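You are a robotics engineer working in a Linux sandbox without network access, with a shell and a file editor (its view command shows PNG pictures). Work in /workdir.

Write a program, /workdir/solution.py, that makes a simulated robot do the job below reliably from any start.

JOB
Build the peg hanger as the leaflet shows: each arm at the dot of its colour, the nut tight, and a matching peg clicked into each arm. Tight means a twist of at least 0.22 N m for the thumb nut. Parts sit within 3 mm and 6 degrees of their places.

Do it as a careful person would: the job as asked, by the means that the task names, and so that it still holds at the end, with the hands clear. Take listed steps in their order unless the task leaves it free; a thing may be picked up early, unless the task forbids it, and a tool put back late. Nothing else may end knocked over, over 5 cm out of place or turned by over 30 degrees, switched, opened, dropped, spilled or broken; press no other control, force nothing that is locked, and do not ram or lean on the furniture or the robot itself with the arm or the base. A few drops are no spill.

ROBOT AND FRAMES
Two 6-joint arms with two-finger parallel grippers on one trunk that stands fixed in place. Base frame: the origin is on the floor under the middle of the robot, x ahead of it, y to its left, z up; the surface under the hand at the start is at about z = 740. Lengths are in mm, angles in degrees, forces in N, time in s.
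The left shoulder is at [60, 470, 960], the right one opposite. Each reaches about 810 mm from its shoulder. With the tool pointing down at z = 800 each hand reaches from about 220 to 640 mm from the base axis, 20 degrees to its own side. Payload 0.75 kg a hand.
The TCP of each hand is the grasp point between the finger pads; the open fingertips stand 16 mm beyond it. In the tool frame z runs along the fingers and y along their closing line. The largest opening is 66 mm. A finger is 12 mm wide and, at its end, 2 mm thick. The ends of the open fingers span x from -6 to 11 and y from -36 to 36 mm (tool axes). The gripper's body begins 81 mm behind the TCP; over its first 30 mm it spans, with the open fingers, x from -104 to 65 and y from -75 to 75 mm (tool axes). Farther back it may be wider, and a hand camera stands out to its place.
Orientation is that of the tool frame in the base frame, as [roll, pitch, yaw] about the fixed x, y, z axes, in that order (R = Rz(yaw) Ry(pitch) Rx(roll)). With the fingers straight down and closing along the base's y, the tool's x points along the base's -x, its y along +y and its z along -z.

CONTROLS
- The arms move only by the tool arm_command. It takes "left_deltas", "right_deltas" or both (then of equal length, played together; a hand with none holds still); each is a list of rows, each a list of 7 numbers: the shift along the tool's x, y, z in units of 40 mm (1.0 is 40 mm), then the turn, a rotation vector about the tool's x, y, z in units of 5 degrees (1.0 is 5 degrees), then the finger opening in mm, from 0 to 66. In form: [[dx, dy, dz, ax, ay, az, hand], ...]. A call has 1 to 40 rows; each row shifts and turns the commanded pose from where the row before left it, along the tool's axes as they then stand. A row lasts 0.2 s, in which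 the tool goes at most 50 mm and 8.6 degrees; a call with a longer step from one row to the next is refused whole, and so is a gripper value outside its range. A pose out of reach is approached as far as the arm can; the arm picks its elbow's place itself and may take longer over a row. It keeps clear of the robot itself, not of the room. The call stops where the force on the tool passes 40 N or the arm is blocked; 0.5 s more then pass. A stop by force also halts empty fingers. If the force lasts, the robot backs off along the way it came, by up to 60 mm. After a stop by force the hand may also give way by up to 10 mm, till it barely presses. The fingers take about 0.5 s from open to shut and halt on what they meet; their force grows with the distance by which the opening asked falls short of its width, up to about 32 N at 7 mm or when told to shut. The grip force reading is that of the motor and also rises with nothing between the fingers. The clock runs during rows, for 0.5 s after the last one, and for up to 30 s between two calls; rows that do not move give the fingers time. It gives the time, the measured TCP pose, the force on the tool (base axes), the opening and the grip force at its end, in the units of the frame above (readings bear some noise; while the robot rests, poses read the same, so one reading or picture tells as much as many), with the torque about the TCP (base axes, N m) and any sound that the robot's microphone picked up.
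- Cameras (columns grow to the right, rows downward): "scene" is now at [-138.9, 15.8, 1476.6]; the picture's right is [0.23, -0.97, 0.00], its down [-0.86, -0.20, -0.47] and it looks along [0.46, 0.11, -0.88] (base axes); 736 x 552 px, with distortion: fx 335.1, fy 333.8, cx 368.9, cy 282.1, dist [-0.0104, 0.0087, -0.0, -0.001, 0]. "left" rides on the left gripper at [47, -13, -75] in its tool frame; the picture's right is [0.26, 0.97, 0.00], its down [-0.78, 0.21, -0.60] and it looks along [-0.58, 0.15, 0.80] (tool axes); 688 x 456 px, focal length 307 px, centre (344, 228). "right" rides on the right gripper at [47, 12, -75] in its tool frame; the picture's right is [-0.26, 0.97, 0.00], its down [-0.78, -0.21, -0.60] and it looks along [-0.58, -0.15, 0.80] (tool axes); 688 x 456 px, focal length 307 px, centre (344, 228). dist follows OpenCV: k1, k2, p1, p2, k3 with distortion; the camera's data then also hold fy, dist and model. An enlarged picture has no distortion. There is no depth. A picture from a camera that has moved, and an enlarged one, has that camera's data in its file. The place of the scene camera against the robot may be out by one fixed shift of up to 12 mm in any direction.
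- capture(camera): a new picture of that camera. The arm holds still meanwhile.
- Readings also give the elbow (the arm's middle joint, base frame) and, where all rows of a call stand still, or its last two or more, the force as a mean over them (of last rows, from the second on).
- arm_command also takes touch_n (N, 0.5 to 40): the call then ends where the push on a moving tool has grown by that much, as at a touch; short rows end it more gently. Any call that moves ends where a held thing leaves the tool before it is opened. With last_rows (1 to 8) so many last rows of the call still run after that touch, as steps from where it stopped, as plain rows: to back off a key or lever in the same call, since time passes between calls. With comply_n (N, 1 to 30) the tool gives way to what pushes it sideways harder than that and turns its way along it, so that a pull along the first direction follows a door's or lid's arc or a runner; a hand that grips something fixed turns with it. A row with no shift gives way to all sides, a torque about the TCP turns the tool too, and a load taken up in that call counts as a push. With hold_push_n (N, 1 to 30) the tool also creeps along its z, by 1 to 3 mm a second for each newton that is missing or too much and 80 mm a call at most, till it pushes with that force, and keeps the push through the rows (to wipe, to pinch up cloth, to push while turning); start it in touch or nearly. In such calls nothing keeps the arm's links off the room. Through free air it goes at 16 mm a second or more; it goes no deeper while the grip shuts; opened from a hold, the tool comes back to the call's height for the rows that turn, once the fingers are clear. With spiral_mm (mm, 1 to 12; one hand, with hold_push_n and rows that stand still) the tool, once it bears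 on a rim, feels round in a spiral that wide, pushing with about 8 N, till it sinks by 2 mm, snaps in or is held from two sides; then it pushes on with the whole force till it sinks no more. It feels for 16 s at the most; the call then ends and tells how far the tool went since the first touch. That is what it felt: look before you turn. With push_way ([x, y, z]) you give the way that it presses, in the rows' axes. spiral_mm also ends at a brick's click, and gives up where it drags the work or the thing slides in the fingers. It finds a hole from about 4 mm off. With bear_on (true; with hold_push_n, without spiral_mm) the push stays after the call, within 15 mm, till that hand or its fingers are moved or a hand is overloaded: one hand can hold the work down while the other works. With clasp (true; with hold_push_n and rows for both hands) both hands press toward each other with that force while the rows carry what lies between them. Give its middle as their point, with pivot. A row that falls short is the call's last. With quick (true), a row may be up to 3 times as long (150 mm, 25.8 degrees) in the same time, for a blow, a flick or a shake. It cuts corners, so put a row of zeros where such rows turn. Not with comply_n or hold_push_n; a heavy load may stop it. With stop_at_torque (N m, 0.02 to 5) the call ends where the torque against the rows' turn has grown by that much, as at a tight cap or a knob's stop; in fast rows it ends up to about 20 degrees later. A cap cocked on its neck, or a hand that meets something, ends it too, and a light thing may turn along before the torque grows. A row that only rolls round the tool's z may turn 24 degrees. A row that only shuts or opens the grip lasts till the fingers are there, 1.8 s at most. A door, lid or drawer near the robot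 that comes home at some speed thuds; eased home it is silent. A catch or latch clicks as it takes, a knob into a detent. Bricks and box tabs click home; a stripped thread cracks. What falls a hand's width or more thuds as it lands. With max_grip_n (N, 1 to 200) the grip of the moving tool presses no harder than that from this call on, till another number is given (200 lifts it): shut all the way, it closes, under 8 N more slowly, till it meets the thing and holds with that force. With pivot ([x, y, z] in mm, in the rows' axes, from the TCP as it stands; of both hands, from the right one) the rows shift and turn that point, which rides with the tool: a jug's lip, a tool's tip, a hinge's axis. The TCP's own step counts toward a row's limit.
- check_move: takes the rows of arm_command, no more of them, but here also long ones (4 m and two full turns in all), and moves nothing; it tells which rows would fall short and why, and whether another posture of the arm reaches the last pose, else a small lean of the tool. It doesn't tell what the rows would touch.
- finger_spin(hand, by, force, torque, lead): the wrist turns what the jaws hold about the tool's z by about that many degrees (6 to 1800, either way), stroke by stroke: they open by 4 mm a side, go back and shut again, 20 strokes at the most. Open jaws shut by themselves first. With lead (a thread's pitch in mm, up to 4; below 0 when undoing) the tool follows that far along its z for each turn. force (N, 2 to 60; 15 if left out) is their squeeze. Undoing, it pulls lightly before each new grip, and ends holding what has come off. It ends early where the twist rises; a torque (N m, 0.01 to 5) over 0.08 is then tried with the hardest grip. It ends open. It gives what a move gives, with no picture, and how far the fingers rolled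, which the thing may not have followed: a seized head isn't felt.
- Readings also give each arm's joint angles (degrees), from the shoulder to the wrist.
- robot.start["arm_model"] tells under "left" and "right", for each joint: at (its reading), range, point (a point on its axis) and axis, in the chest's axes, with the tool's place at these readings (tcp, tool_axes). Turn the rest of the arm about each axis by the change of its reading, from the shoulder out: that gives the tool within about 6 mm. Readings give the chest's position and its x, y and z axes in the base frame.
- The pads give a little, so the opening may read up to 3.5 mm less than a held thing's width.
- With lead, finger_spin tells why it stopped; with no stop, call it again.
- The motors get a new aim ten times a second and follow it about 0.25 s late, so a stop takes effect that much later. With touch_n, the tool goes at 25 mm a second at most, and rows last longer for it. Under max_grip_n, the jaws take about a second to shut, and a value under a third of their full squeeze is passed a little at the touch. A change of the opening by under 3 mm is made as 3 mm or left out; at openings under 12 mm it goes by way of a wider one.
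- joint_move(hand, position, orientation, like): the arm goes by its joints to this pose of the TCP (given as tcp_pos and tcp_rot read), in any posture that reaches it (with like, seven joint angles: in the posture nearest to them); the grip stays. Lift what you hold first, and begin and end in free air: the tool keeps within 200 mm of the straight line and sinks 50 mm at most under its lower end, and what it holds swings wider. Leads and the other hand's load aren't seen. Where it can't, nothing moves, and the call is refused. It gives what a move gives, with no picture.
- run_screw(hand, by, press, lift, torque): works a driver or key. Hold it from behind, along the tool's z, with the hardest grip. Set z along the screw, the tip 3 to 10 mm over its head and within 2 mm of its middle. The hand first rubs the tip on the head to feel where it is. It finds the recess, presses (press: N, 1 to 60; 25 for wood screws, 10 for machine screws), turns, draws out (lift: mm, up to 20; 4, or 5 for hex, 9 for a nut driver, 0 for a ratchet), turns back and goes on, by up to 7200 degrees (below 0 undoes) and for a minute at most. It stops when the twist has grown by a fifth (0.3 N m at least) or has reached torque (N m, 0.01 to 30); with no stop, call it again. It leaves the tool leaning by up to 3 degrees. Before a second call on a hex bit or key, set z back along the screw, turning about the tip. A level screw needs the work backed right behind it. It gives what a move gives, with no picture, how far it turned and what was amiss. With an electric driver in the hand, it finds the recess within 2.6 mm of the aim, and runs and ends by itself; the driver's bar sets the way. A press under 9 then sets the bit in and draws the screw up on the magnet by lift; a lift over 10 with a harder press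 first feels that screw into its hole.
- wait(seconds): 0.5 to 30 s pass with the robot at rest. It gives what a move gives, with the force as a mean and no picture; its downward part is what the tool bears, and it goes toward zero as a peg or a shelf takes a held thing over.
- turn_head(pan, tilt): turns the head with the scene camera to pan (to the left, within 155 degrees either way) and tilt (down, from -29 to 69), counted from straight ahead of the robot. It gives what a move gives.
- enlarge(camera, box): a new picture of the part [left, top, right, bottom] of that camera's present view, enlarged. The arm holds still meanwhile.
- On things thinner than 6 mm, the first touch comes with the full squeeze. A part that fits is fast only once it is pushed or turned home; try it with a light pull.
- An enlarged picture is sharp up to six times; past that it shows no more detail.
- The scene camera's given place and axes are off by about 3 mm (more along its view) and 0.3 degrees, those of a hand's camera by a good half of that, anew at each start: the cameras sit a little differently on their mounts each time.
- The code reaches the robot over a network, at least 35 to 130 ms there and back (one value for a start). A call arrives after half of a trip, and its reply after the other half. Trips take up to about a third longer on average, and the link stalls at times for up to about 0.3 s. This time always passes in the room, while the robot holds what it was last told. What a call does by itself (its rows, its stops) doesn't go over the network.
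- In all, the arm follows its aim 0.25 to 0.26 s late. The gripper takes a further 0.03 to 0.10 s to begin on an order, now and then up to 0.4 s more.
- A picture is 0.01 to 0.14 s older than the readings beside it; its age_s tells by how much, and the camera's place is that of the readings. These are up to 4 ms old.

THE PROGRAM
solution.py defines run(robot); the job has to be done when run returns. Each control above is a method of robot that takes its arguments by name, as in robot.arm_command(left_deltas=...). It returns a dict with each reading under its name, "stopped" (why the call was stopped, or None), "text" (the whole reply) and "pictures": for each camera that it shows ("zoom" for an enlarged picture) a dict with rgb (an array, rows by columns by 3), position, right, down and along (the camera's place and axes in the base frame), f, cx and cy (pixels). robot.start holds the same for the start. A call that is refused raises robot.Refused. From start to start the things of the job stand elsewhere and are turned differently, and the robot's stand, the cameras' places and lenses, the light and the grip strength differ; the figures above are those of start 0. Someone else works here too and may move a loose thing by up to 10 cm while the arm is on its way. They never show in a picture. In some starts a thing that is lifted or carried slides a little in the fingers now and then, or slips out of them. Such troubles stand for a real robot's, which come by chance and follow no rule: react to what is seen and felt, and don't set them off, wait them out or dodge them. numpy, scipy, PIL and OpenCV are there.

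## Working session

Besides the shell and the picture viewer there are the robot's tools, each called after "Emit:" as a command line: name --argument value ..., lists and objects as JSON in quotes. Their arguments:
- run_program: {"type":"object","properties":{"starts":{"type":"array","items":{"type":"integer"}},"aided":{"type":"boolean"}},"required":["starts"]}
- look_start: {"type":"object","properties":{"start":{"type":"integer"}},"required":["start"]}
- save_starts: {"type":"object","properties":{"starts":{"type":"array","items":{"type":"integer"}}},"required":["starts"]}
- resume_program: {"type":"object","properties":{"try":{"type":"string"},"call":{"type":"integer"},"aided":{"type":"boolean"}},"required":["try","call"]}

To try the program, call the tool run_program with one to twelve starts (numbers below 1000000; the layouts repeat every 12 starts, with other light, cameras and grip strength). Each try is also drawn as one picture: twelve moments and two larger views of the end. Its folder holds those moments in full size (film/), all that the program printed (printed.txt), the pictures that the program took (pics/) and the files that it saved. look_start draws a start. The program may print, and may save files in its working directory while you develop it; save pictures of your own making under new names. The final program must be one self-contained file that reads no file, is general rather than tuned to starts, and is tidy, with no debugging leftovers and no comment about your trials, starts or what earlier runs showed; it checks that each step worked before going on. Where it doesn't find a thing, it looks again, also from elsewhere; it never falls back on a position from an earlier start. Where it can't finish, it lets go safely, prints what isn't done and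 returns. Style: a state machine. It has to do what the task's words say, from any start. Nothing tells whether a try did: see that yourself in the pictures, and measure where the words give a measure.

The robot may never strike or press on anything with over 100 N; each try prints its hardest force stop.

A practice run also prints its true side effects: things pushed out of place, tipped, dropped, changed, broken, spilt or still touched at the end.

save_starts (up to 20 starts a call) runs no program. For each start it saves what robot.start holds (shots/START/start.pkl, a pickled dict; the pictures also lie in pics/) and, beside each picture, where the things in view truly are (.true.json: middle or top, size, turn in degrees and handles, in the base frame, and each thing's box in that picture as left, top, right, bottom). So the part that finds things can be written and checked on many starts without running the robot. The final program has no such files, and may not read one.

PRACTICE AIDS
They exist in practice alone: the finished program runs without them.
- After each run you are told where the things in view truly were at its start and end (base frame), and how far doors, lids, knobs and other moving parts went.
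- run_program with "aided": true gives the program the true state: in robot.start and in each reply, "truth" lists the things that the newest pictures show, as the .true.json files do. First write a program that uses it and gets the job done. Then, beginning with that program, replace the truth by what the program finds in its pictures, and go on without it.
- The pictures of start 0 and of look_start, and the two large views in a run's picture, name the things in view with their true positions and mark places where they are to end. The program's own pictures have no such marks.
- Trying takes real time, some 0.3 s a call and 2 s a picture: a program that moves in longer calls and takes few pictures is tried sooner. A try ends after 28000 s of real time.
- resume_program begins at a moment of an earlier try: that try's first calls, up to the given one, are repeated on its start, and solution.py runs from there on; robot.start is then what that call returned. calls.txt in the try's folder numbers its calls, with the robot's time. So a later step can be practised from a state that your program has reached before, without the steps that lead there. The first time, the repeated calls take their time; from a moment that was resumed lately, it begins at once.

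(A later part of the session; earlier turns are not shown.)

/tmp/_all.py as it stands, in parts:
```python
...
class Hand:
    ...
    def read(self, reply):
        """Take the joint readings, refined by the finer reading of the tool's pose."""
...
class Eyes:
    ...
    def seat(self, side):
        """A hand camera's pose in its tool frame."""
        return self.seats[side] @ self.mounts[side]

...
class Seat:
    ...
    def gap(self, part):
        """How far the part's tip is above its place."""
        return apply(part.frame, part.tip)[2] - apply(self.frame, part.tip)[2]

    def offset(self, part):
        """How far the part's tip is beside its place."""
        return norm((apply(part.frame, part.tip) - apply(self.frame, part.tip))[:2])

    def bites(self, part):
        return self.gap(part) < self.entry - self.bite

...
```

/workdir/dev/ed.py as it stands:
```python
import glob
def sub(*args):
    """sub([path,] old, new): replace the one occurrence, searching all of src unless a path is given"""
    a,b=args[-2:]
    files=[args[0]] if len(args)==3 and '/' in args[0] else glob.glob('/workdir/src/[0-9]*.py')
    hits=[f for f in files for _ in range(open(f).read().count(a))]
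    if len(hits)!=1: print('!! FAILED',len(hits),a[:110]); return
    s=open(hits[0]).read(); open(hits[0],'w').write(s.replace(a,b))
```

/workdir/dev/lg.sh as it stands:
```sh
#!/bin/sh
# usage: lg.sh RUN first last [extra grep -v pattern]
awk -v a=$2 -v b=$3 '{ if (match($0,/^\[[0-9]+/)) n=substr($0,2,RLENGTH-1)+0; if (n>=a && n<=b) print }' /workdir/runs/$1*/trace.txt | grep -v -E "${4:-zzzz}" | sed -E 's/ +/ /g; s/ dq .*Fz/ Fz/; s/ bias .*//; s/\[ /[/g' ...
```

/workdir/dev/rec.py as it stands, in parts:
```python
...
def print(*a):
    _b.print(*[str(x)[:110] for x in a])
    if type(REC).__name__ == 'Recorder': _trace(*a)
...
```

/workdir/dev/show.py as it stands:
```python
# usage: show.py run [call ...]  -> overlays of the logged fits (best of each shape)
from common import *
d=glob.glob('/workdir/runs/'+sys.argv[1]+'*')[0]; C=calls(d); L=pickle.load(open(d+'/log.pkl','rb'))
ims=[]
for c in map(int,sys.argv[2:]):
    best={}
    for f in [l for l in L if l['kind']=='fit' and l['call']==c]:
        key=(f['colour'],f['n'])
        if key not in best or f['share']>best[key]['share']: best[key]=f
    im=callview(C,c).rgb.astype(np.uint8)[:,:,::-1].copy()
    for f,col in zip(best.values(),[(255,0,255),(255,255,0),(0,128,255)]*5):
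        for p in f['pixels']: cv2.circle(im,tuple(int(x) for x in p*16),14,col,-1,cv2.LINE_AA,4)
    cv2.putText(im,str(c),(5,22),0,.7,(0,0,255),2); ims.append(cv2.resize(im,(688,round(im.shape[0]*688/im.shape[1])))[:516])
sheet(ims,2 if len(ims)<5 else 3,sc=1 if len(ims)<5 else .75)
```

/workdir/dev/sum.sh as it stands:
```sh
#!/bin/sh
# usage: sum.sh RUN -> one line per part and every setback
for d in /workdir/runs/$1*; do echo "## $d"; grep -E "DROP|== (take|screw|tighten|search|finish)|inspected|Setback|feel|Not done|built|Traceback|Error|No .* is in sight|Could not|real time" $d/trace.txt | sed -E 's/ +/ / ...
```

View /workdir/m1.png

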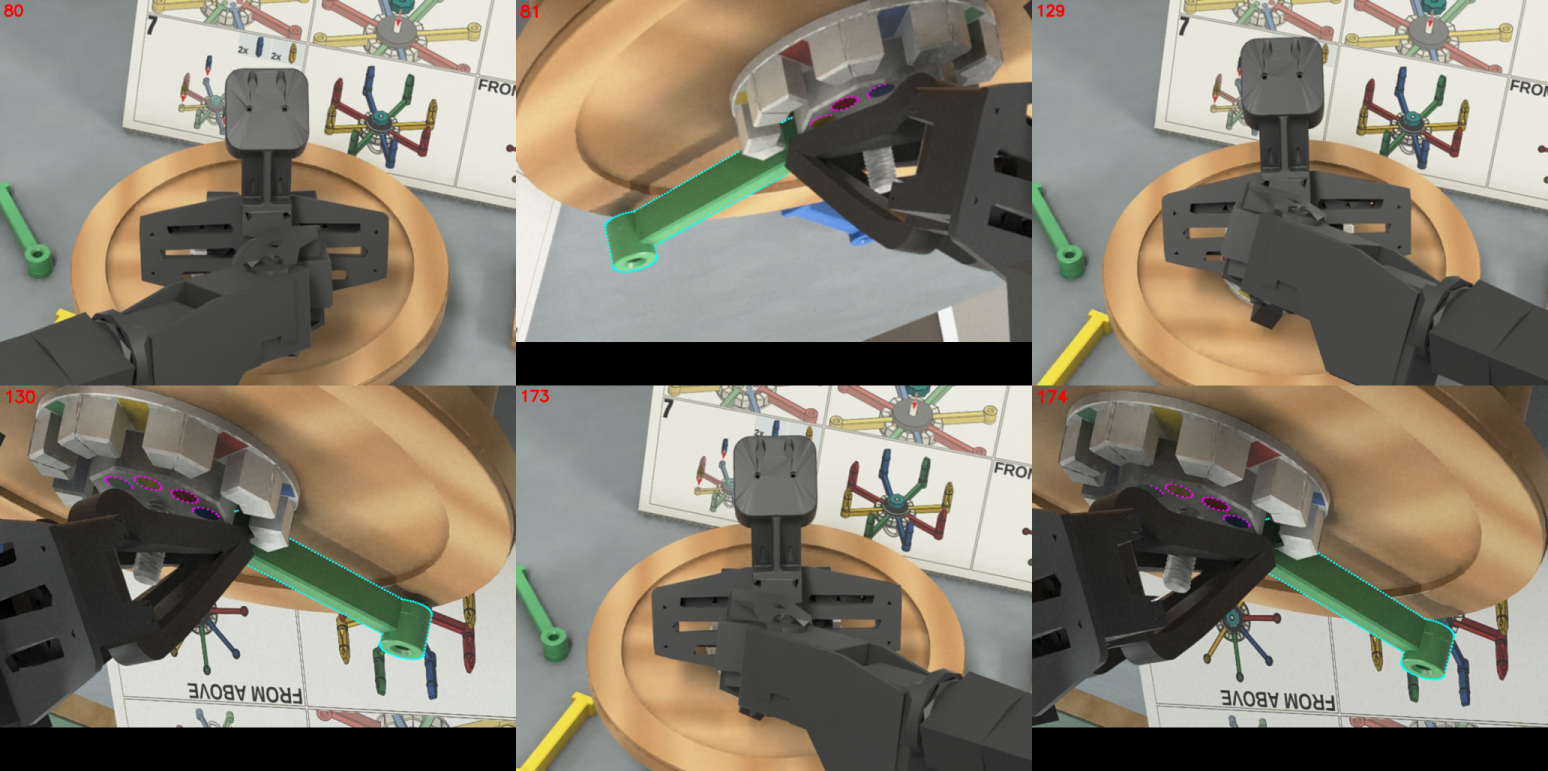

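```bash
cd /workdir/dev; for r in 031 032; do sh sum.sh $r | grep -E "##|arm|Setback" | cut -c1-150; done; cat /tmp/z8a.txt /tmp/z8b.txt
```

```text
## /workdir/runs/031_start25
[31 48s 94r] green arm 0 L(3,12 -95 t57 b68) L(3,12 0 t58 b41)  -> gap -0.2 off 0.29
[57 80s 168r] red arm -91 L(53,7 -56 t0 b78) L(53,7 -100 t0 b88) R(53,7 80 t29 b55) R(53,7 89 t29 b53)
[72 105s 220r] red arm -91 R(53,7 80 t29 b55) R(53,7 89 t29 b53)  -> gap -0.12 off 0.4
[98 132s 288r] red arm 89 L(53,7 0 t30 b74) L(53,7 -91 t29 b47) feel  -> gap -0.05 off 0.93
[127 165s 371r] green arm 178 L(3,12 -37 t27 b55) L(3,12 -120 t27 b99) R(53,7 59 t29 b56) R(53,7 -1 t29 b48)
[140 188s 414r] green arm 178 R(53,7 59 t29 b56) R(53,7 -1 t29 b48) feel  -> gap -0.14 off 0.27
[169 220s 504r] yellow arm -45 L(38,7 -21 t50 b92) L(38,7 -45 t49 b42)  -> gap 0.07 off 0.39
[193 245s 566r] blue arm 45 L(53,7 89 t0 b93) L(53,7 40 t0 b80) R(3,12 40 t40 b68) R(3,12 44 t40 b48)
[208 269s 610r] blue arm 45 R(3,12 40 t40 b68) R(3,12 44 t40 b48)  -> gap -0.11 off 0.64
[233 295s 678r] blue arm -136 L(53,7 0 t9 b57) L(53,7 -120 t9 b62) R(53,7 59 t19 b81) R(53,7 44 t20 b63)
[248 320s 727r] blue arm -136 R(53,7 59 t19 b81) R(53,7 44 t20 b63) feel  -> gap -0.05 off 0.5
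[289 362s 855r] yellow arm 135 L(53,7 -103 t20 b62) L(53,7 -44 t19 b61)  -> gap -0.09 off 0.19
## /workdir/runs/031_start26
[31 46s 98r] green arm 0 L(53,7 95 t0 b115) L(53,7 -140 t0 b89) L(3,12 -140 t54 b77) L(3,12 0 t54 b40)
[45 73s 146r] green arm 0 L(3,12 -140 t54 b77) L(3,12 0 t54 b40)  -> gap -0.13 off 0.42
[72 103s 225r] red arm 90 L(53,7 -177 t30^ b52) L(53,7 -90 t30^ b51)  -> gap 0.02 off 0.63
[99 133s 297r] red arm -90 L(53,7 24 t0 b46) L(53,7 -120 t0 b89) R(53,7 59 t29 b56) R(53,7 89 t29 b52)
[114 157s 341r] red arm -90 R(53,7 59 t29 b56) R(53,7 89 t29 b52)  -> gap -0.02 off 0.35
No green arm is in sight and within reach.
No green arm is in sight and within reach.
Not done: green arm (step 2), blue arm (step 3), yellow arm (step 3), yellow arm (step 3), blue arm (step 3), dark disc (step 4), teal nut (step 5), g
## /workdir/runs/031_start32
[31 46s 94r] green arm -1 L(53,7 -124 t0 b62) L(53,7 -120 t0 b66) L(3,12 -120 t58 b65) L(3,12 0 t58 b45)
[45 70s 137r] green arm -1 L(3,12 -120 t58 b65) L(3,12 0 t58 b45) feel feel  -> gap -0.13 off 0.5
[100 137s 326r] red arm -92 L(53,7 -121 t0 b98) L(53,7 -59 t0 b73) R(53,7 120 t49 b64) R(53,7 88 t50 b36)
[115 159s 368r] red arm -92 R(53,7 120 t49 b64) R(53,7 88 t50 b36)  -> gap -0.08 off 0.31
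[147 190s 447r] red arm 89 L(53,7 18 t20 b46) L(53,7 -100 t20 b100) L(53,7 80 t49 b56) L(53,7 -90 t50 b48)
[161 211s 493r] red arm 89 L(53,7 80 t49 b56) L(53,7 -90 t50 b48)  -> gap -0.04 off 0.43
[189 244s 579r] green arm 179 L(91,11 -42 t47 b48) L(91,11 84 t48 b59) L(53,7 39 t29 b94) L(53,7 0 t29 b52)
[203 267s 625r] green arm 179 L(53,7 39 t29 b94) L(53,7 0 t29 b52)  -> gap -0.08 off 0.72
[233 294s 695r] yellow arm -45 L(3,12 -8 t44 b104) L(3,12 -45 t43 b47)
Setback: the left hand has no clear way
Setback: the left hand has no clear way
Setback: the left hand has no clear way
Setback: the left hand has no clear way
Setback: the left hand has no clear way
Setback: the left hand has no clear way
Setback: the left hand has no clear way
Setback: the left hand has no clear way
Not done: yellow arm (step 3), blue arm (step 3), blue arm (step 3), yellow arm (step 3), dark disc (step 4), teal nut (step 5), green peg (step 6), r
## /workdir/runs/031_start34
[31 47s 90r] green arm 0 L(53,7 -157 t0 b75) L(53,7 -60 t0 b57) R(3,12 119 t58 b81) R(3,12 0 t58 b27)
[46 74s 139r] green arm 0 R(3,12 119 t58 b81) R(3,12 0 t58 b27)  -> gap -0.12 off 0.13
[72 102s 215r] red arm -89 L(53,7 -15 t0 b66) L(53,7 -59 t0 b73) R(53,7 120 t49 b64) R(53,7 90 t49 b44)
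[87 127s 261r] red arm -89 R(53,7 120 t49 b64) R(53,7 90 t49 b44)  -> gap 0.05 off 0.6
[114 153s 327r] red arm 92 L(53,7 -71 t50 b45) L(53,7 59 t49 b78) L(53,7 -120 t49 b82) L(53,7 -88 t49 b47)
[128 176s 372r] red arm 92 L(53,7 -120 t49 b82) L(53,7 -88 t49 b47)  -> gap -0.11 off 0.47
[153 205s 444r] green arm -179 L(91,11 -33 t26 b43) L(91,11 -70 t15 b61) R(53,7 -40 t40 b55) R(53,7 0 t40 b48)
Setback: the green arm is not where it was
[159 214s 464r] green arm -179 L(53,7 25 t50 b38) L(53,7 0 t49 b50) feel  -> gap -0.08 off 0.5
[186 248s 554r] yellow arm -44 L(66,7 -26 t20 b72) L(66,7 39 t20 b94) L(3,12 -140 t48 b57) L(3,12 -44 t48 b41)
[200 268s 595r] yellow arm -44 L(3,12 -140 t48 b57) L(3,12 -44 t48 b41) feel  -> gap 0.11 off 0.22
[227 306s 703r] blue arm 46 L(53,7 -112 t0 b70) L(53,7 20 t0 b66) R(3,12 20 t48 b49) R(3,12 45 t48 b43)
[242 330s 748r] blue arm 46 R(3,12 20 t48 b49) R(3,12 45 t48 b43)  -> gap -0.05 off 0.51
[269 358s 828r] blue arm -133 L(91,11 -21 t44 b36) L(91,11 -30 t34 b59) R(53,7 -60 t29 b66) R(53,7 46 t29 b64)
[282 384s 880r] blue arm -133 R(53,7 -60 t29 b66) R(53,7 46 t29 b64)
Setback: the blue arm is not where it was
[288 396s 904r] blue arm -133 R(53,7 -84 t20 b69) R(53,7 46 t19 b50)  -> gap -0.1 off 0.46
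[319 432s 990r] yellow arm 136 L(53,7 53 t30 b36) L(53,7 -43 t29 b63)  -> gap -0.1 off 0.4
## /workdir/runs/032_start38
[31 46s 136r] green arm 0 L(53,7 97 t0 b115) L(53,7 -140 t0 b89) L(3,12 -140 t54 b77) L(3,12 0 t54 b40)
Setback: the green arm is not where it was
[37 59s 167r] green arm 0 L(53,7 -147 t19 b112) L(53,7 -60 t19 b64) R(3,12 119 t58 b90) R(3,12 0 t58 b43)
[49 81s 244r] green arm 0 R(3,12 119 t58 b90) R(3,12 0 t58 b43) feel  -> gap -0.16 off 0.29
[77 128s 427r] red arm -90 L(53,7 -128 t0 b86) L(53,7 -120 t0 b89) R(53,7 59 t29 b56) R(53,7 89 t29 b51)
[91 152s 503r] red arm -90 R(53,7 59 t29 b56) R(53,7 89 t29 b51) feel  -> gap -0.03 off 0.36
[127 196s 692r] red arm 91 L(53,7 62 t20 b45) L(53,7 -88 t19 b41) feel  -> gap -0.01 off 0.84
[157 232s 851r] green arm 180 L(53,7 -47 t30 b34)(-52,8) L(53,7 -60 t29 b56) L(53,7 -60 t29 b56) L(53,7 0 t29 b49)
[168 251s 924r] green arm 180 L(53,7 -60 t29 b56) L(53,7 0 t29 b49)  -> gap -0.13 off 0.02
[198 277s 1023r] yellow arm -46 L(3,12 0 t40 b118) L(3,12 -45 t40 b47)  -> gap 0.06 off 0.55
[225 306s 1137r] blue arm 45 L(53,7 82 t0 b84) L(53,7 59 t0 b92) R(3,12 59 t40 b55) R(3,12 44 t40 b47)
[240 331s 1204r] blue arm 45 R(3,12 59 t40 b55) R(3,12 44 t40 b47) feel  -> gap -0.11 off 0.6
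[270 364s 1360r] blue arm -136 L(91,11 -50 t47 b49) L(91,11 -35 t48 b62) R(53,7 99 t19 b80) R(53,7 43 t20 b63)
Setback: the left hand was stopped in row 6 (left hand): the held thing left the tool; the commanded pose is now the measured one
[287 383s 1433r] blue arm -136 L(91,11 -27 t34 b43) L(91,11 -75 t34 b51) R(53,7 59 t9 b99) R(53,7 43 t9 b48)
[302 407s 1527r] blue arm -136 R(53,7 59 t9 b99) R(53,7 43 t9 b48)  -> gap -0.08 off 0.94
[330 433s 1640r] yellow arm 133 L(53,7 -15 t30 b93) L(53,7 -46 t29 b74) feel  -> gap -0.05 off 0.38
## /workdir/runs/032_start44
[31 44s 134r] green arm -1 L(53,7 -137 t0 b62) L(53,7 -120 t0 b67) L(3,12 -120 t58 b66) L(3,12 0 t58 b45)
[45 67s 201r] green arm -1 L(3,12 -120 t58 b66) L(3,12 0 t58 b45) feel  -> gap -0.08 off 0.56
[74 98s 321r] red arm 88 L(53,7 169 t30^ b70) L(53,7 -91 t30^ b35)  -> gap -0.02 off 0.31
[98 125s 408r] red arm -91 L(53,7 18 t20 b46) L(53,7 -59 t19 b80) R(53,7 120 t49 b78) R(53,7 88 t50 b34)
[110 146s 489r] red arm -91 R(53,7 120 t49 b78) R(53,7 88 t50 b34)  -> gap -0.09 off 0.25
[155 182s 631r] green arm 178 L(91,11 -42 t47 b48) L(91,11 84 t48 b60) L(53,7 39 t29 b94) L(53,7 -1 t29 b53)
[169 204s 716r] green arm 178 L(53,7 39 t29 b94) L(53,7 -1 t29 b53)  -> gap -0.06 off 0.65
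[197 229s 829r] blue arm 44 L(53,7 -98 t0 b80) L(53,7 100 t0 b103) R(3,12 100 t54 b60) R(3,12 44 t54 b30)
[212 255s 904r] blue arm 44 R(3,12 100 t54 b60) R(3,12 44 t54 b30) feel  -> gap -0.12 off 0.23
[244 289s 1059r] yellow arm -45 L(3,12 -8 t44 b104) L(3,12 -45 t43 b48)  -> gap 0.02 off 0.26
[270 317s 1154r] yellow arm 136 L(66,7 -11 t40 b31) L(66,7 -44 t36 b81)
Setback: the left hand missed the yellow arm
[284 333s 1198r] yellow arm 136 L(91,11 3 t34 b38) L(91,11 -45 t34 b65) L(53,7 -60 t29 b46) L(53,7 -44 t29 b71)
[298 353s 1267r] yellow arm 136 L(53,7 -60 t29 b46) L(53,7 -44 t29 b71) feel  -> gap -0.05 off 0.34
[325 377s 1383r] blue arm -135 L(53,7 0 t19 b55) L(53,7 -59 t19 b80) R(53,7 120 t29 b74) R(53,7 45 t29 b50)
[340 400s 1466r] blue arm -135 R(53,7 120 t29 b74) R(53,7 45 t29 b50) feel feel
Setback: the right hand cannot reach that far
[392 452s 1735r] blue arm -135 R(66,7 59 t19 b77) R(66,7 44 t19 b38) feel
Setback: the right hand cannot reach that far
[426 490s 1880r] blue arm -135 R(38,7 59 t29 b79) R(38,7 44 t29 b42)  -> gap -0.05 off 0.53
Setback: the dark disc has slipped in the left hand
## /workdir/runs/032_start46
[31 46s 127r] green arm 0 L(53,7 -162 t0 b75) L(53,7 -60 t0 b57) R(3,12 119 t58 b81) R(3,12 0 t58 b27)
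[46 72s 212r] green arm 0 R(3,12 119 t58 b81) R(3,12 0 t58 b27)  -> gap -0.06 off 0.34
[72 101s 317r] red arm 90 L(53,7 41 t0 b66) L(53,7 20 t0 b92) L(53,7 -160 t49 b63) L(53,7 -89 t49 b45)
[85 120s 367r] red arm 90 L(53,7 -160 t49 b63) L(53,7 -89 t49 b45)  -> gap -0.01 off 0.16
[113 150s 500r] red arm -90 L(3,12 -71 t32 b47) L(3,12 -59 t32 b56) R(53,7 120 t49 b70) R(53,7 90 t49 b45)
[125 172s 577r] red arm -90 R(53,7 120 t49 b70) R(53,7 90 t49 b45)  -> gap -0.11 off 0.58
[153 197s 674r] green arm -180 L(53,7 -14 t31 b37)(-27,8) L(53,7 -40 t29 b64) R(53,7 -40 t40 b54) R(53,7 0 t40 b47)
[168 224s 757r] green arm -180 R(53,7 -40 t40 b54) R(53,7 0 t40 b47) feel  -> gap -0.09 off 0.51
[200 261s 909r] blue arm 45 L(53,7 -125 t0 b70) L(53,7 20 t0 b67) R(3,12 20 t48 b49) R(3,12 44 t48 b43)
[215 285s 968r] blue arm 45 R(3,12 20 t48 b49) R(3,12 44 t48 b43) feel  -> gap 0.02 off 0.33
[247 320s 1111r] yellow arm -46 L(66,7 -26 t20 b72) L(66,7 -140 t19 b62) L(3,12 40 t48 b59) L(3,12 -45 t48 b41)
[261 341s 1198r] yellow arm -46 L(3,12 40 t48 b59) L(3,12 -45 t48 b41)  -> gap 0.08 off 0.5
[285 370s 1311r] yellow arm 134 L(53,7 53 t30 b36) L(53,7 -45 t29 b63)  -> gap -0.09 off 0.72
[313 399s 1440r] blue arm -136 L(53,7 -28 t51 b40)(52,-16) L(53,7 59 t49 b52) R(53,7 59 t29 b46) R(53,7 44 t29 b64)
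Setback: the left hand missed the blue arm
[327 417s 1496r] blue arm -136 L(91,11 -22 t47 b39) L(91,11 -15 t48 b49) R(53,7 -60 t19 b59) R(53,7 44 t19 b50)
[342 443s 1593r] blue arm -136 R(53,7 -60 t19 b59) R(53,7 44 t19 b50) feel  -> gap -0.12 off 0.51
Setback: the red peg is not where it was
## /workdir/runs/032_start47
[31 46s 161r] green arm 0 L(53,7 -52 t0 b109) L(53,7 -100 t0 b103) L(3,12 80 t58 b57) L(3,12 0 t58 b26)
[42 69s 222r] green arm 0 L(3,12 80 t58 b57) L(3,12 0 t58 b26)  -> gap -0.13 off 0.66
[70 100s 327r] red arm 89 L(53,7 156 t30^ b52) L(53,7 -91 t30^ b27)
Setback: the red arm is not where it was
[76 110s 351r] red arm 89 L(66,7 149 t30^ b58) L(66,7 -91 t30^ b31)  -> gap -0.07 off 0.65
[103 141s 464r] red arm -92 L(53,7 132 t0 b37) L(53,7 -59 t0 b74) R(53,7 120 t49 b63) R(53,7 88 t50 b45)
[116 163s 529r] red arm -92 R(53,7 120 t49 b63) R(53,7 88 t50 b45)  -> gap -0.07 off 0.31
[145 192s 639r] green arm 178 L(66,7 -17 t30 b43)(-40,-8) L(66,7 -59 t29 b61) R(53,7 120 t49 b77) R(53,7 -1 t50 b48)
[160 218s 721r] green arm 178 R(53,7 120 t49 b77) R(53,7 -1 t50 b48) feel  -> gap -0.12 off 0.5
[193 257s 880r] blue arm 44 L(53,7 -161 t0 b80) L(53,7 -60 t0 b75) R(3,12 119 t49 b68) R(3,12 43 t49 b42)
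[205 277s 941r] blue arm 44 R(3,12 119 t49 b68) R(3,12 43 t49 b42)  -> gap 0.06 off 0.39
[234 307s 1049r] yellow arm -45 L(3,12 -21 t47 b100) L(3,12 -45 t48 b43)  -> gap -0.06 off 0.1
[261 334s 1164r] yellow arm 135 L(53,7 1 t20 b86) L(53,7 -45 t19 b50)  -> gap -0.07 off 0.87
[286 360s 1274r] blue arm -134 L(91,11 -59 t34 b46) L(91,11 -75 t34 b64) R(53,7 59 t19 b87) R(53,7 45 t19 b47)
[300 385s 1357r] blue arm -134 R(53,7 59 t19 b87) R(53,7 45 t19 b47)
Setback: the blue arm is not where it was
[306 392s 1383r] blue arm -134 R(53,7 83 t30 b93) R(53,7 45 t29 b62)  -> gap -0.18 off 0.56
Setback: the dark disc has slipped in the right hand
Setback: the dark disc is not home  -> gap -0.19 off 2.51
034_start3 17
034_start4 38
034_start8 20
034_start9 40
```

```bash
cd /workdir/runs; cat > /tmp/ins.py <<'EOF'
import re,glob
for d in sorted(glob.glob('/workdir/runs/03[1234]*')):
    L=open(d+'/trace.txt').read().split('\n'); cur=None
    for i,l in enumerate(L):
        if '== take' in l: cur=re.sub(r'\s+',' ',l); 
        if cur and ' arm ' in cur and ' feel ' in l:
            pre=[re.sub(r'\s+',' ',x).split(' dq')[0].split('] ',1)[1] for x in L[i-2:i]]
            t0=float(re.match(r'\[\d+ (\d+)s',L[i-1]).group(1)); t1=float(re.match(r'\[\d+ (\d+)s',l).group(1))
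            post=next(re.sub(r'\s+',' ',x).split('] ',1)[-1] for x in L[i:] if 'located' in x or 'Setback' in x or '==' in x)
            print(d[-11:],l[:5],cur.split(' ')[-4:],'|',pre[1][:28],'|',int(t1-t0),'s',re.sub(r'\s+',' ',l).split('feel')[1][:24],'|',post[8:70])
EOF
python3 /tmp/ins.py
```

```text
031_start25 [117  ['L(53,7', 'az-91', 't29', 'b47)'] | nudge! [ 1.93 -1.47 6.03 -0. | 5 s  [ -1.01 0.93 -13.96 1.2 | tip [-0.89 -0.31 0.41] turn [-0.72 0.39 -0.17]
031_start25 [159  ['R(53,7', 'az-1', 't29', 'b48)'] | nudge! [ 1.19 2.18 5.52 0.21 | 4 s  [ -1.14 -0.48 -13.17 0. | tip [ 0.05 -0.94 0.61] turn [-1.21 -0.39 -1.06]
031_start25 [267  ['R(53,7', 'az44', 't20', 'b63)'] | nudge! [ 0.93 0.57 5.03 -0.6 | 7 s  [ 0.62 -0.21 -6.06 -0.0 | tip [-0.74 0.27 11.82] turn [-0.54 5.62 -0.03]
031_start32 [63 1 ['L(3,12', 'az0', 't58', 'b45)'] | nudge! [ 1.47 -0.61 4.54 0.0 | 17 s  [ 2.46 2.35 -7.97 -0.64 | tip [2.05 2.2 3.09] turn [-0.65 2.62 0.76]
031_start32 [79 1 ['L(3,12', 'az0', 't58', 'b45)'] | nudge! [ 0.13 -0.13 4.94 -0. | 3 s  [ 1.81 0.62 -8.69 -0.18 | tip [2.9 0.5 3.95] turn [-0.86 -0.78 0.62]
031_start34 [176  ['L(53,7', 'az0', 't49', 'b50)'] | nudge! [ 1.03 -0.4 5.44 -0.6 | 5 s  [ 0.03 0.3 -11.67 -0.01 | tip [-1.28 -0.97 0.02] turn [1.05 0.35 1.02]
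031_start34 [217  ['L(3,12', 'az-44', 't48', 'b41)'] | nudge! [ 0.9 -1.39 6.15 -0.0 | 6 s  [ 0.14 -0.17 -8.98 -0.  | tip [ 1.13 -0.58 4.38] turn [ 0.68 1.34 -0.56]
032_start38 [67 1 ['R(3,12', 'az0', 't58', 'b43)'] | nudge! [ 0.5 0.26 4.42 0.31  | 18 s  [ 1.91 -1.8 -8.88 0.25  | tip [ 1.44 -1.87 1.56] turn [1.22 1.04 2.59]
032_start38 [112  ['R(53,7', 'az89', 't29', 'b51)'] | nudge! [-0.45 1.83 6.45 0.32 | 11 s  [ -0.3 -1.94 -10.08 -0. | tip [-0.45 1.46 8.31] turn [ 0.56 4.74 -1.19]
032_start38 [147  ['L(53,7', 'az-88', 't19', 'b41)'] | nudge! [ 2.29 -1.77 5.58 -0. | 4 s  [ -0.28 2.47 -14.1 1.53 | tip [-0.3 -1.97 -1.16] turn [-0.83 -0.46 1.18]
032_start38 [260  ['R(3,12', 'az44', 't40', 'b47)'] | nudge! [ 0.66 0.87 4.86 -0.0 | 5 s  [ 0.44 -1.86 -10.05 0.1 | tip [ 0.58 -0.78 1.92] turn [ 0.09 0.12 -0.01]
032_start38 [351  ['L(53,7', 'az-46', 't29', 'b74)'] | nudge! [ 1.16 -1.33 5.97 -0. | 4 s  [ -1.31 2.24 -13.33 0.8 | tip [ 0.01 -0.51 0.3 ] turn [-1.37 -0.12 -0.11]
032_start44 [64 9 ['L(3,12', 'az0', 't58', 'b45)'] | nudge! [ 0.77 -0.4 5.31 0.35 | 3 s  [ 0.5 -0.36 -8.59 -0.13 | tip [ 2.22 -0.71 3.91] turn [-0.57 0.07 1.45]
032_start44 [234  ['R(3,12', 'az44', 't54', 'b30)'] | nudge! [ 0.77 1.01 5.13 0.03 | 5 s  [ 0.39 1.22 -6.76 1.34  | tip [1.34 1.01 5.71] turn [-0.35 -0.17 0.55]
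032_start44 [315  ['L(53,7', 'az-44', 't29', 'b71)'] | nudge! [ 0.76 -0.95 4.96 -0. | 3 s  [ -0.76 0.86 -12.35 0.2 | tip [-0.27 -0.23 -0.07] turn [-0.25 0.09 0.42]
032_start44 [362  ['R(53,7', 'az45', 't29', 'b50)'] | nudge! [ 0.76 1.49 5.26 -0.0 | 5 s  [ 0.27 0.1 -6.72 0.15 - | tip [-1.21 -1.01 12.61] turn [-0.66 7.62 1.23]
032_start44 [378  ['R(53,7', 'az45', 't29', 'b50)'] | nudge! [ 0.94 1.07 5.77 -0.5 | 3 s  [-0.04 -1.06 -7.84 0.19 | tip [-1.2 0.52 12.05] turn [-0.54 6.96 0.42]
032_start44 [412  ['R(66,7', 'az44', 't19', 'b38)'] | nudge! [ 0.65 1.79 5.92 -0.0 | 4 s  [ 1.37 -0.74 -8.37 0.5  | tip [-3.33 -1.07 13.95] turn [-1.33 8.45 0.54]
032_start46 [190  ['R(53,7', 'az0', 't40', 'b47)'] | nudge! [ 1.37 1.22 5.49 0.45 | 6 s  [ -0.32 -0.69 -11.94 -0 | tip [-0.93 -0.31 1.13] turn [-0.6 0.99 -0.3 ]
032_start46 [237  ['R(3,12', 'az44', 't48', 'b43)'] | nudge! [ 0.04 1.55 5.13 0.17 | 4 s  [ 0.75 -0.26 -7.41 0.19 | tip [0.58 0.56 5.01] turn [0.03 0.93 0.13]
032_start46 [364  ['R(53,7', 'az44', 't19', 'b50)'] | nudge! [ 0.27 1.73 4.68 -0.1 | 4 s  [ 0.21 -1.51 -14.01 -0. | tip [0.2 0.01 0.11] turn [-0.51 0.18 -0.16]
032_start47 [181  ['R(53,7', 'az-1', 't50', 'b48)'] | nudge! [ 1.36 0.78 5.88 0.6  | 7 s  [ -0.55 -0.35 -11.47 0. | tip [-0.89 -0.32 3.41] turn [-1.13 2.36 0.26]
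/033_start5 [92 1 ['L(38,7', 'az0', 't29', 'b40)'] | nudge! [ 2.11 -1.12 5.16 0.0 | 15 s  [ -1.16 -0.63 -11.36 -0 | tip [ 0.39 -0.04 2.52] turn [-0.56 1.68 0.82]
/033_start6 [106  ['R(53,7', 'az89', 't20', 'b55)'] | nudge! [ 1.67 1.61 6.11 -0.0 | 6 s  [ -2.41 -1.14 -13.99 -1 | tip [-0.11 0.7 -0.84] turn [ 0.21 -0.78 1.25]
034_start10 [79 1 ['L(3,12', 'az0', 't62', 'b28)'] | nudge! [ 1.62 -0.28 4.17 0.1 | 18 s  [ 0.82 2.88 -7.21 -0.17 | tip [2.11 2.62 4.51] turn [-0.22 -0.56 1.78]
034_start10 [95 1 ['L(3,12', 'az0', 't62', 'b28)'] | nudge! [ 0.41 -2.11 5.05 -1. | 16 s  [-2.68 -2.37 -6.48 -2.0 | tip [-0.42 -4.53 9.6 ] turn [ -4.09 -39.04 -2.88]
034_start10 [128  ['R(3,12', 'az0', 't53', 'b23)'] | nudge! [ 0.56 0.4 4.85 0.4 - | 19 s  [ 3.33 0.63 -8.07 -0.43 | tip [2.77 0.78 3.94] turn [ 0.38 0.59 -0.15]
034_start10 [172  ['R(3,12', 'az0', 't58', 'b27)'] | nudge! [ 0.56 0.3 5.24 0.02  | 5 s  [ 2.22 -2.07 -8.36 0.46 | tip [ 2.72 -2.1 4.18] turn [ 0.69 -2.63 -0.7 ]
034_start10 [218  ['R(3,12', 'az0', 't60', 'b29)'] | nudge! [ 1.21 -0.58 3.81 0.3 | 17 s  [ 0.86 -3.18 -6.19 0.58 | tip [ 2.26 -3.77 4.13] turn [ 0.65 -1.33 2.89]
034_start10 [266  ['L(3,12', 'az0', 't60', 'b26)'] | nudge! [ 1.13 -0.43 5.25 0.0 | 18 s  [-0.12 0.54 -8.75 -0.74 | tip [1.78 0.51 3.62] turn [-0.18 -3.5 0.59]
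/034_start4 [67 9 ['L(3,12', 'az0', 't40', 'b27)'] | nudge! [ 2.04 -0.87 4.7 -0.3 | 5 s  [ 0.36 1.45 -6.92 -0.13 | tip [2.17 1.23 4.79] turn [ 0.16 -3.54 0.92]
/034_start6 [106  ['R(38,7', 'az0', 't40', 'b41)'] | nudge! [ 0.33 0.4 4.59 -0.1  | 18 s  [ 0.8 1.86 -13.08 -0.16 | tip [0.69 0.58 0.79] turn [0.36 0.93 0.39]
/034_start6 [165  ['R(53,7', 'az91', 't29', 'b61)'] | nudge! [ 0.99 1.15 5.39 0.06 | 7 s  [ -0.52 -0.6 -11.39 -0. | tip [-0.29 1.98 0.89] turn [ 1.29 0.4 -0.26]
/034_start7 [101  ['R(3,12', 'az0', 't58', 'b44)'] | nudge! [ 1.54 0.91 4.72 -0.0 | 18 s  [ 0.45 0.13 -7.92 -0.15 | tip [1.46 0.48 3.54] turn [-0.15 0.8 0.64]
```

```bash
cd /workdir/dev; cat > e.py <<'EOF'
from ed import sub
sub('''    def plugged(self, part):''','''    def entered(self, part):
        """Whether the part is going in. The deeper it is, the less it can be anywhere else."""
        return self.bites(part) and self.offset(part) < self.slack + 0.4 * (self.entry - self.bite - self.gap(part))

    def plugged(self, part):''')
sub('''            if seat.bites(part) and seat.offset(part) < seat.slack:''','''            if seat.entered(part):''')
EOF
python3 e.py; sh lg.sh 034_start5 41 110 'follow|nudge' | cut -c1-140; python3 show.py 034_start5 50 61 75 87; cat /tmp/z8a.txt /tmp/z8b.txt
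```

```text
[41 60s 108r] DROP at [474.45 381.81 835.97] 7 20
[42 61s 110r] heard 
Setback: dropped on purpose
[43 62s 111r] == recover
[44 63s 113r] fingers 12.0 12.2 [0.36 -0.31 0.41 -0. -0.07 0.03] 0.01
[46 67s 119r] == survey
[47 67s 120r] loose red arm [517 358 749] l0; green arm [566 254 749] l0; red arm [667 250 749] l0; red peg [526 -207 786] l0; green peg [54
[48 67s 122r] loose red arm [517 358 749] l0; green arm [566 254 749] l0; red arm [667 250 749] l0; red peg [526 -207 786] l0; green peg [54
[48 67s 122r] == choose
[48 67s 123r] == take green arm -1 L(28,7 az-160 t17^ b65) L(28,7 az-95 t133 b79) R(53,7 az105 t45 b81) R(53,7 az39 t0 b102)
[50 73s 131r] fit l green 128 0.62 75 [5.04 -0.44 -18.52 2.25 0.16 0.43]
[54 77s 137r] fingers 0 0.0 [0.14 0.21 -0.39 -0.02 -0.08 -0.14] 0.03
Setback: the left hand missed the green arm
[54 77s 137r] == recover
[55 78s 138r] fingers 12.0 12.2 [-0.26 -0.32 -0.3 0.02 -0.03 -0.03] -0.05
[57 83s 146r] == survey
[58 83s 147r] loose red arm [517 358 749] l0; green arm [566 254 749] l0; red arm [667 250 749] l0; red peg [526 -207 786] l0; green peg [54
[59 83s 149r] loose red arm [517 358 749] l0; green arm [566 254 749] l0; red arm [667 250 749] l0; red peg [526 -207 786] l0; green peg [54
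[59 83s 149r] == choose
[59 83s 150r] == take green arm -1 L(28,7 az7 t12 b95) L(28,7 az-95 t133^ b71) R(53,7 az90 t45 b63) R(53,7 az59 t9 b59)
[61 89s 158r] fit l green 128 0.81 81 [3.72 1.46 -0.56 6.86 -0.5 -0.12]
[68 96s 167r] fingers 0 0.0 [1.38 0.03 0.42 -0.05 -0.47 0.06] 0.02
Setback: the left hand missed the green arm
[68 96s 167r] == recover
[69 97s 168r] fingers 12.0 12.2 [-0.13 0.15 -0.12 0.13 -0.01 -0.61] -0.03
[71 101s 174r] == survey
[72 101s 175r] loose red arm [517 358 749] l0; green arm [566 254 749] l0; red arm [667 250 749] l0; red peg [526 -207 786] l0; green peg [5
[73 101s 176r] loose red arm [517 358 749] l0; green arm [566 254 749] l0; red arm [667 250 749] l0; red peg [526 -207 786] l0; green peg [5
[73 101s 176r] == choose
[73 101s 177r] == take green arm -1 L(28,7 az17 t42 b115) skew8 L(28,7 az-110 t119^ b79) R(66,7 az29 t45 b65) R(66,7 az59 t9 b64)
[75 109s 186r] fit l green 128 0.8 77 [3.38 -0.33 1.91 -4.99 1.47 -0.11]
[80 114s 195r] fingers 0 0.0 [-0.91 -0.38 -0.65 0.05 0.31 0.13] 0.02
Setback: the left hand missed the green arm
[80 114s 195r] == recover
[81 115s 196r] fingers 12.0 12.2 [0.66 -0.41 0.41 -0.01 -0.23 -0. ] -0.11
[83 121s 208r] == survey
[84 121s 210r] loose red arm [517 358 749] l0; green arm [566 254 749] l0; red arm [667 250 749] l0; red peg [526 -207 786] l0; green peg [5
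[85 121s 212r] loose red arm [517 358 749] l0; green arm [566 254 749] l0; red arm [667 250 749] l0; red peg [526 -207 786] l0; green peg [5
[85 121s 212r] == choose
[85 121s 213r] == take green arm -1 L(28,7 az-154 t34^ b54) L(28,7 az-114 t127 b68) R(53,7 az105 t45 b81) R(53,7 az39 t0 b102)
[87 127s 225r] fit l green 128 0.45 77 [-2.1 -0.25 -7.25 0.4 0.03 0.11]
Setback: the green arm is not where it was
[87 127s 225r] == recover
[89 133s 236r] == survey
[90 133s 238r] loose red arm [517 358 749] l0; green arm [566 254 749] l0; red arm [667 250 749] l0; red peg [526 -207 786] l0; green peg [5
[91 133s 239r] loose red arm [517 358 749] l0; green arm [566 254 749] l0; red arm [667 250 749] l0; red peg [526 -207 786] l0; green peg [5
[91 133s 239r] == choose
[91 133s 241r] == take green arm -1 L(28,7 az-1 t11^ b100) L(28,7 az-95 t133 b70) R(53,7 az90 t45 b63) R(53,7 az59 t9 b59)
[93 139s 254r] fit l green 128 0.59 81 [-3.79 1.66 -17.21 -2.17 -0.06 0.62]
[97 143s 262r] fingers 0 0.0 [0.32 -0.62 -0.17 -0.36 -0.08 0.07] 0.01
Setback: the left hand missed the green arm
[97 143s 262r] == recover
[98 144s 264r] fingers 12.0 12.2 [-0.15 0.1 -0.22 -0.01 -0.01 0.01] 0.01
[100 150s 276r] == survey
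[101 150s 278r] loose red arm [517 358 749] l0; green arm [566 254 749] l0; red arm [667 250 749] l0; red peg [526 -207 786] l0; green peg [
[102 150s 280r] loose red arm [517 358 749] l0; green arm [566 254 749] l0; red arm [667 250 749] l0; red peg [526 -207 786] l0; green peg [
[102 150s 280r] == choose
[102 150s 282r] == take green arm -1 L(66,7 az-126 t48 b67) skew28 L(66,7 az-5 t120^ b77) R(38,7 az92 t48 b67) R(38,7 az59 t19 b76)
[104 155s 297r] fit l green 128 0.38 54 [0.21 -3.88 1.06 -0.18 -0.56 3.1 ]
Setback: the green arm is not where it was
[104 155s 297r] == recover
[106 160s 306r] == survey
[107 160s 307r] loose red arm [517 358 749] l0; green arm [566 254 749] l0; red arm [667 250 749] l0; red peg [526 -207 786] l0; green peg [
[108 160s 309r] loose red arm [517 358 749] l0; green arm [566 254 749] l0; red arm [667 250 749] l0; red peg [526 -207 786] l0; green peg [
[108 160s 309r] == choose
[108 160s 310r] == take green arm -1 L(66,7 az-92 t23^ b94) skew31 L(66,7 az-95 t133 b83) R(38,7 az105 t45 b78) R(38,7 az39 t0 b99)
[110 166s 326r] fit l green 128 0.18 33 [-0.35 1.4 0.43 -0.38 0.09 -1.65]
Setback: the green arm is not where it was
[110 166s 326r] == finish
034_start3 17
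034_start4 38
034_start5 56
034_start6 75
034_start8 20
034_start9 40
034_start10 58
031_start32 74
```

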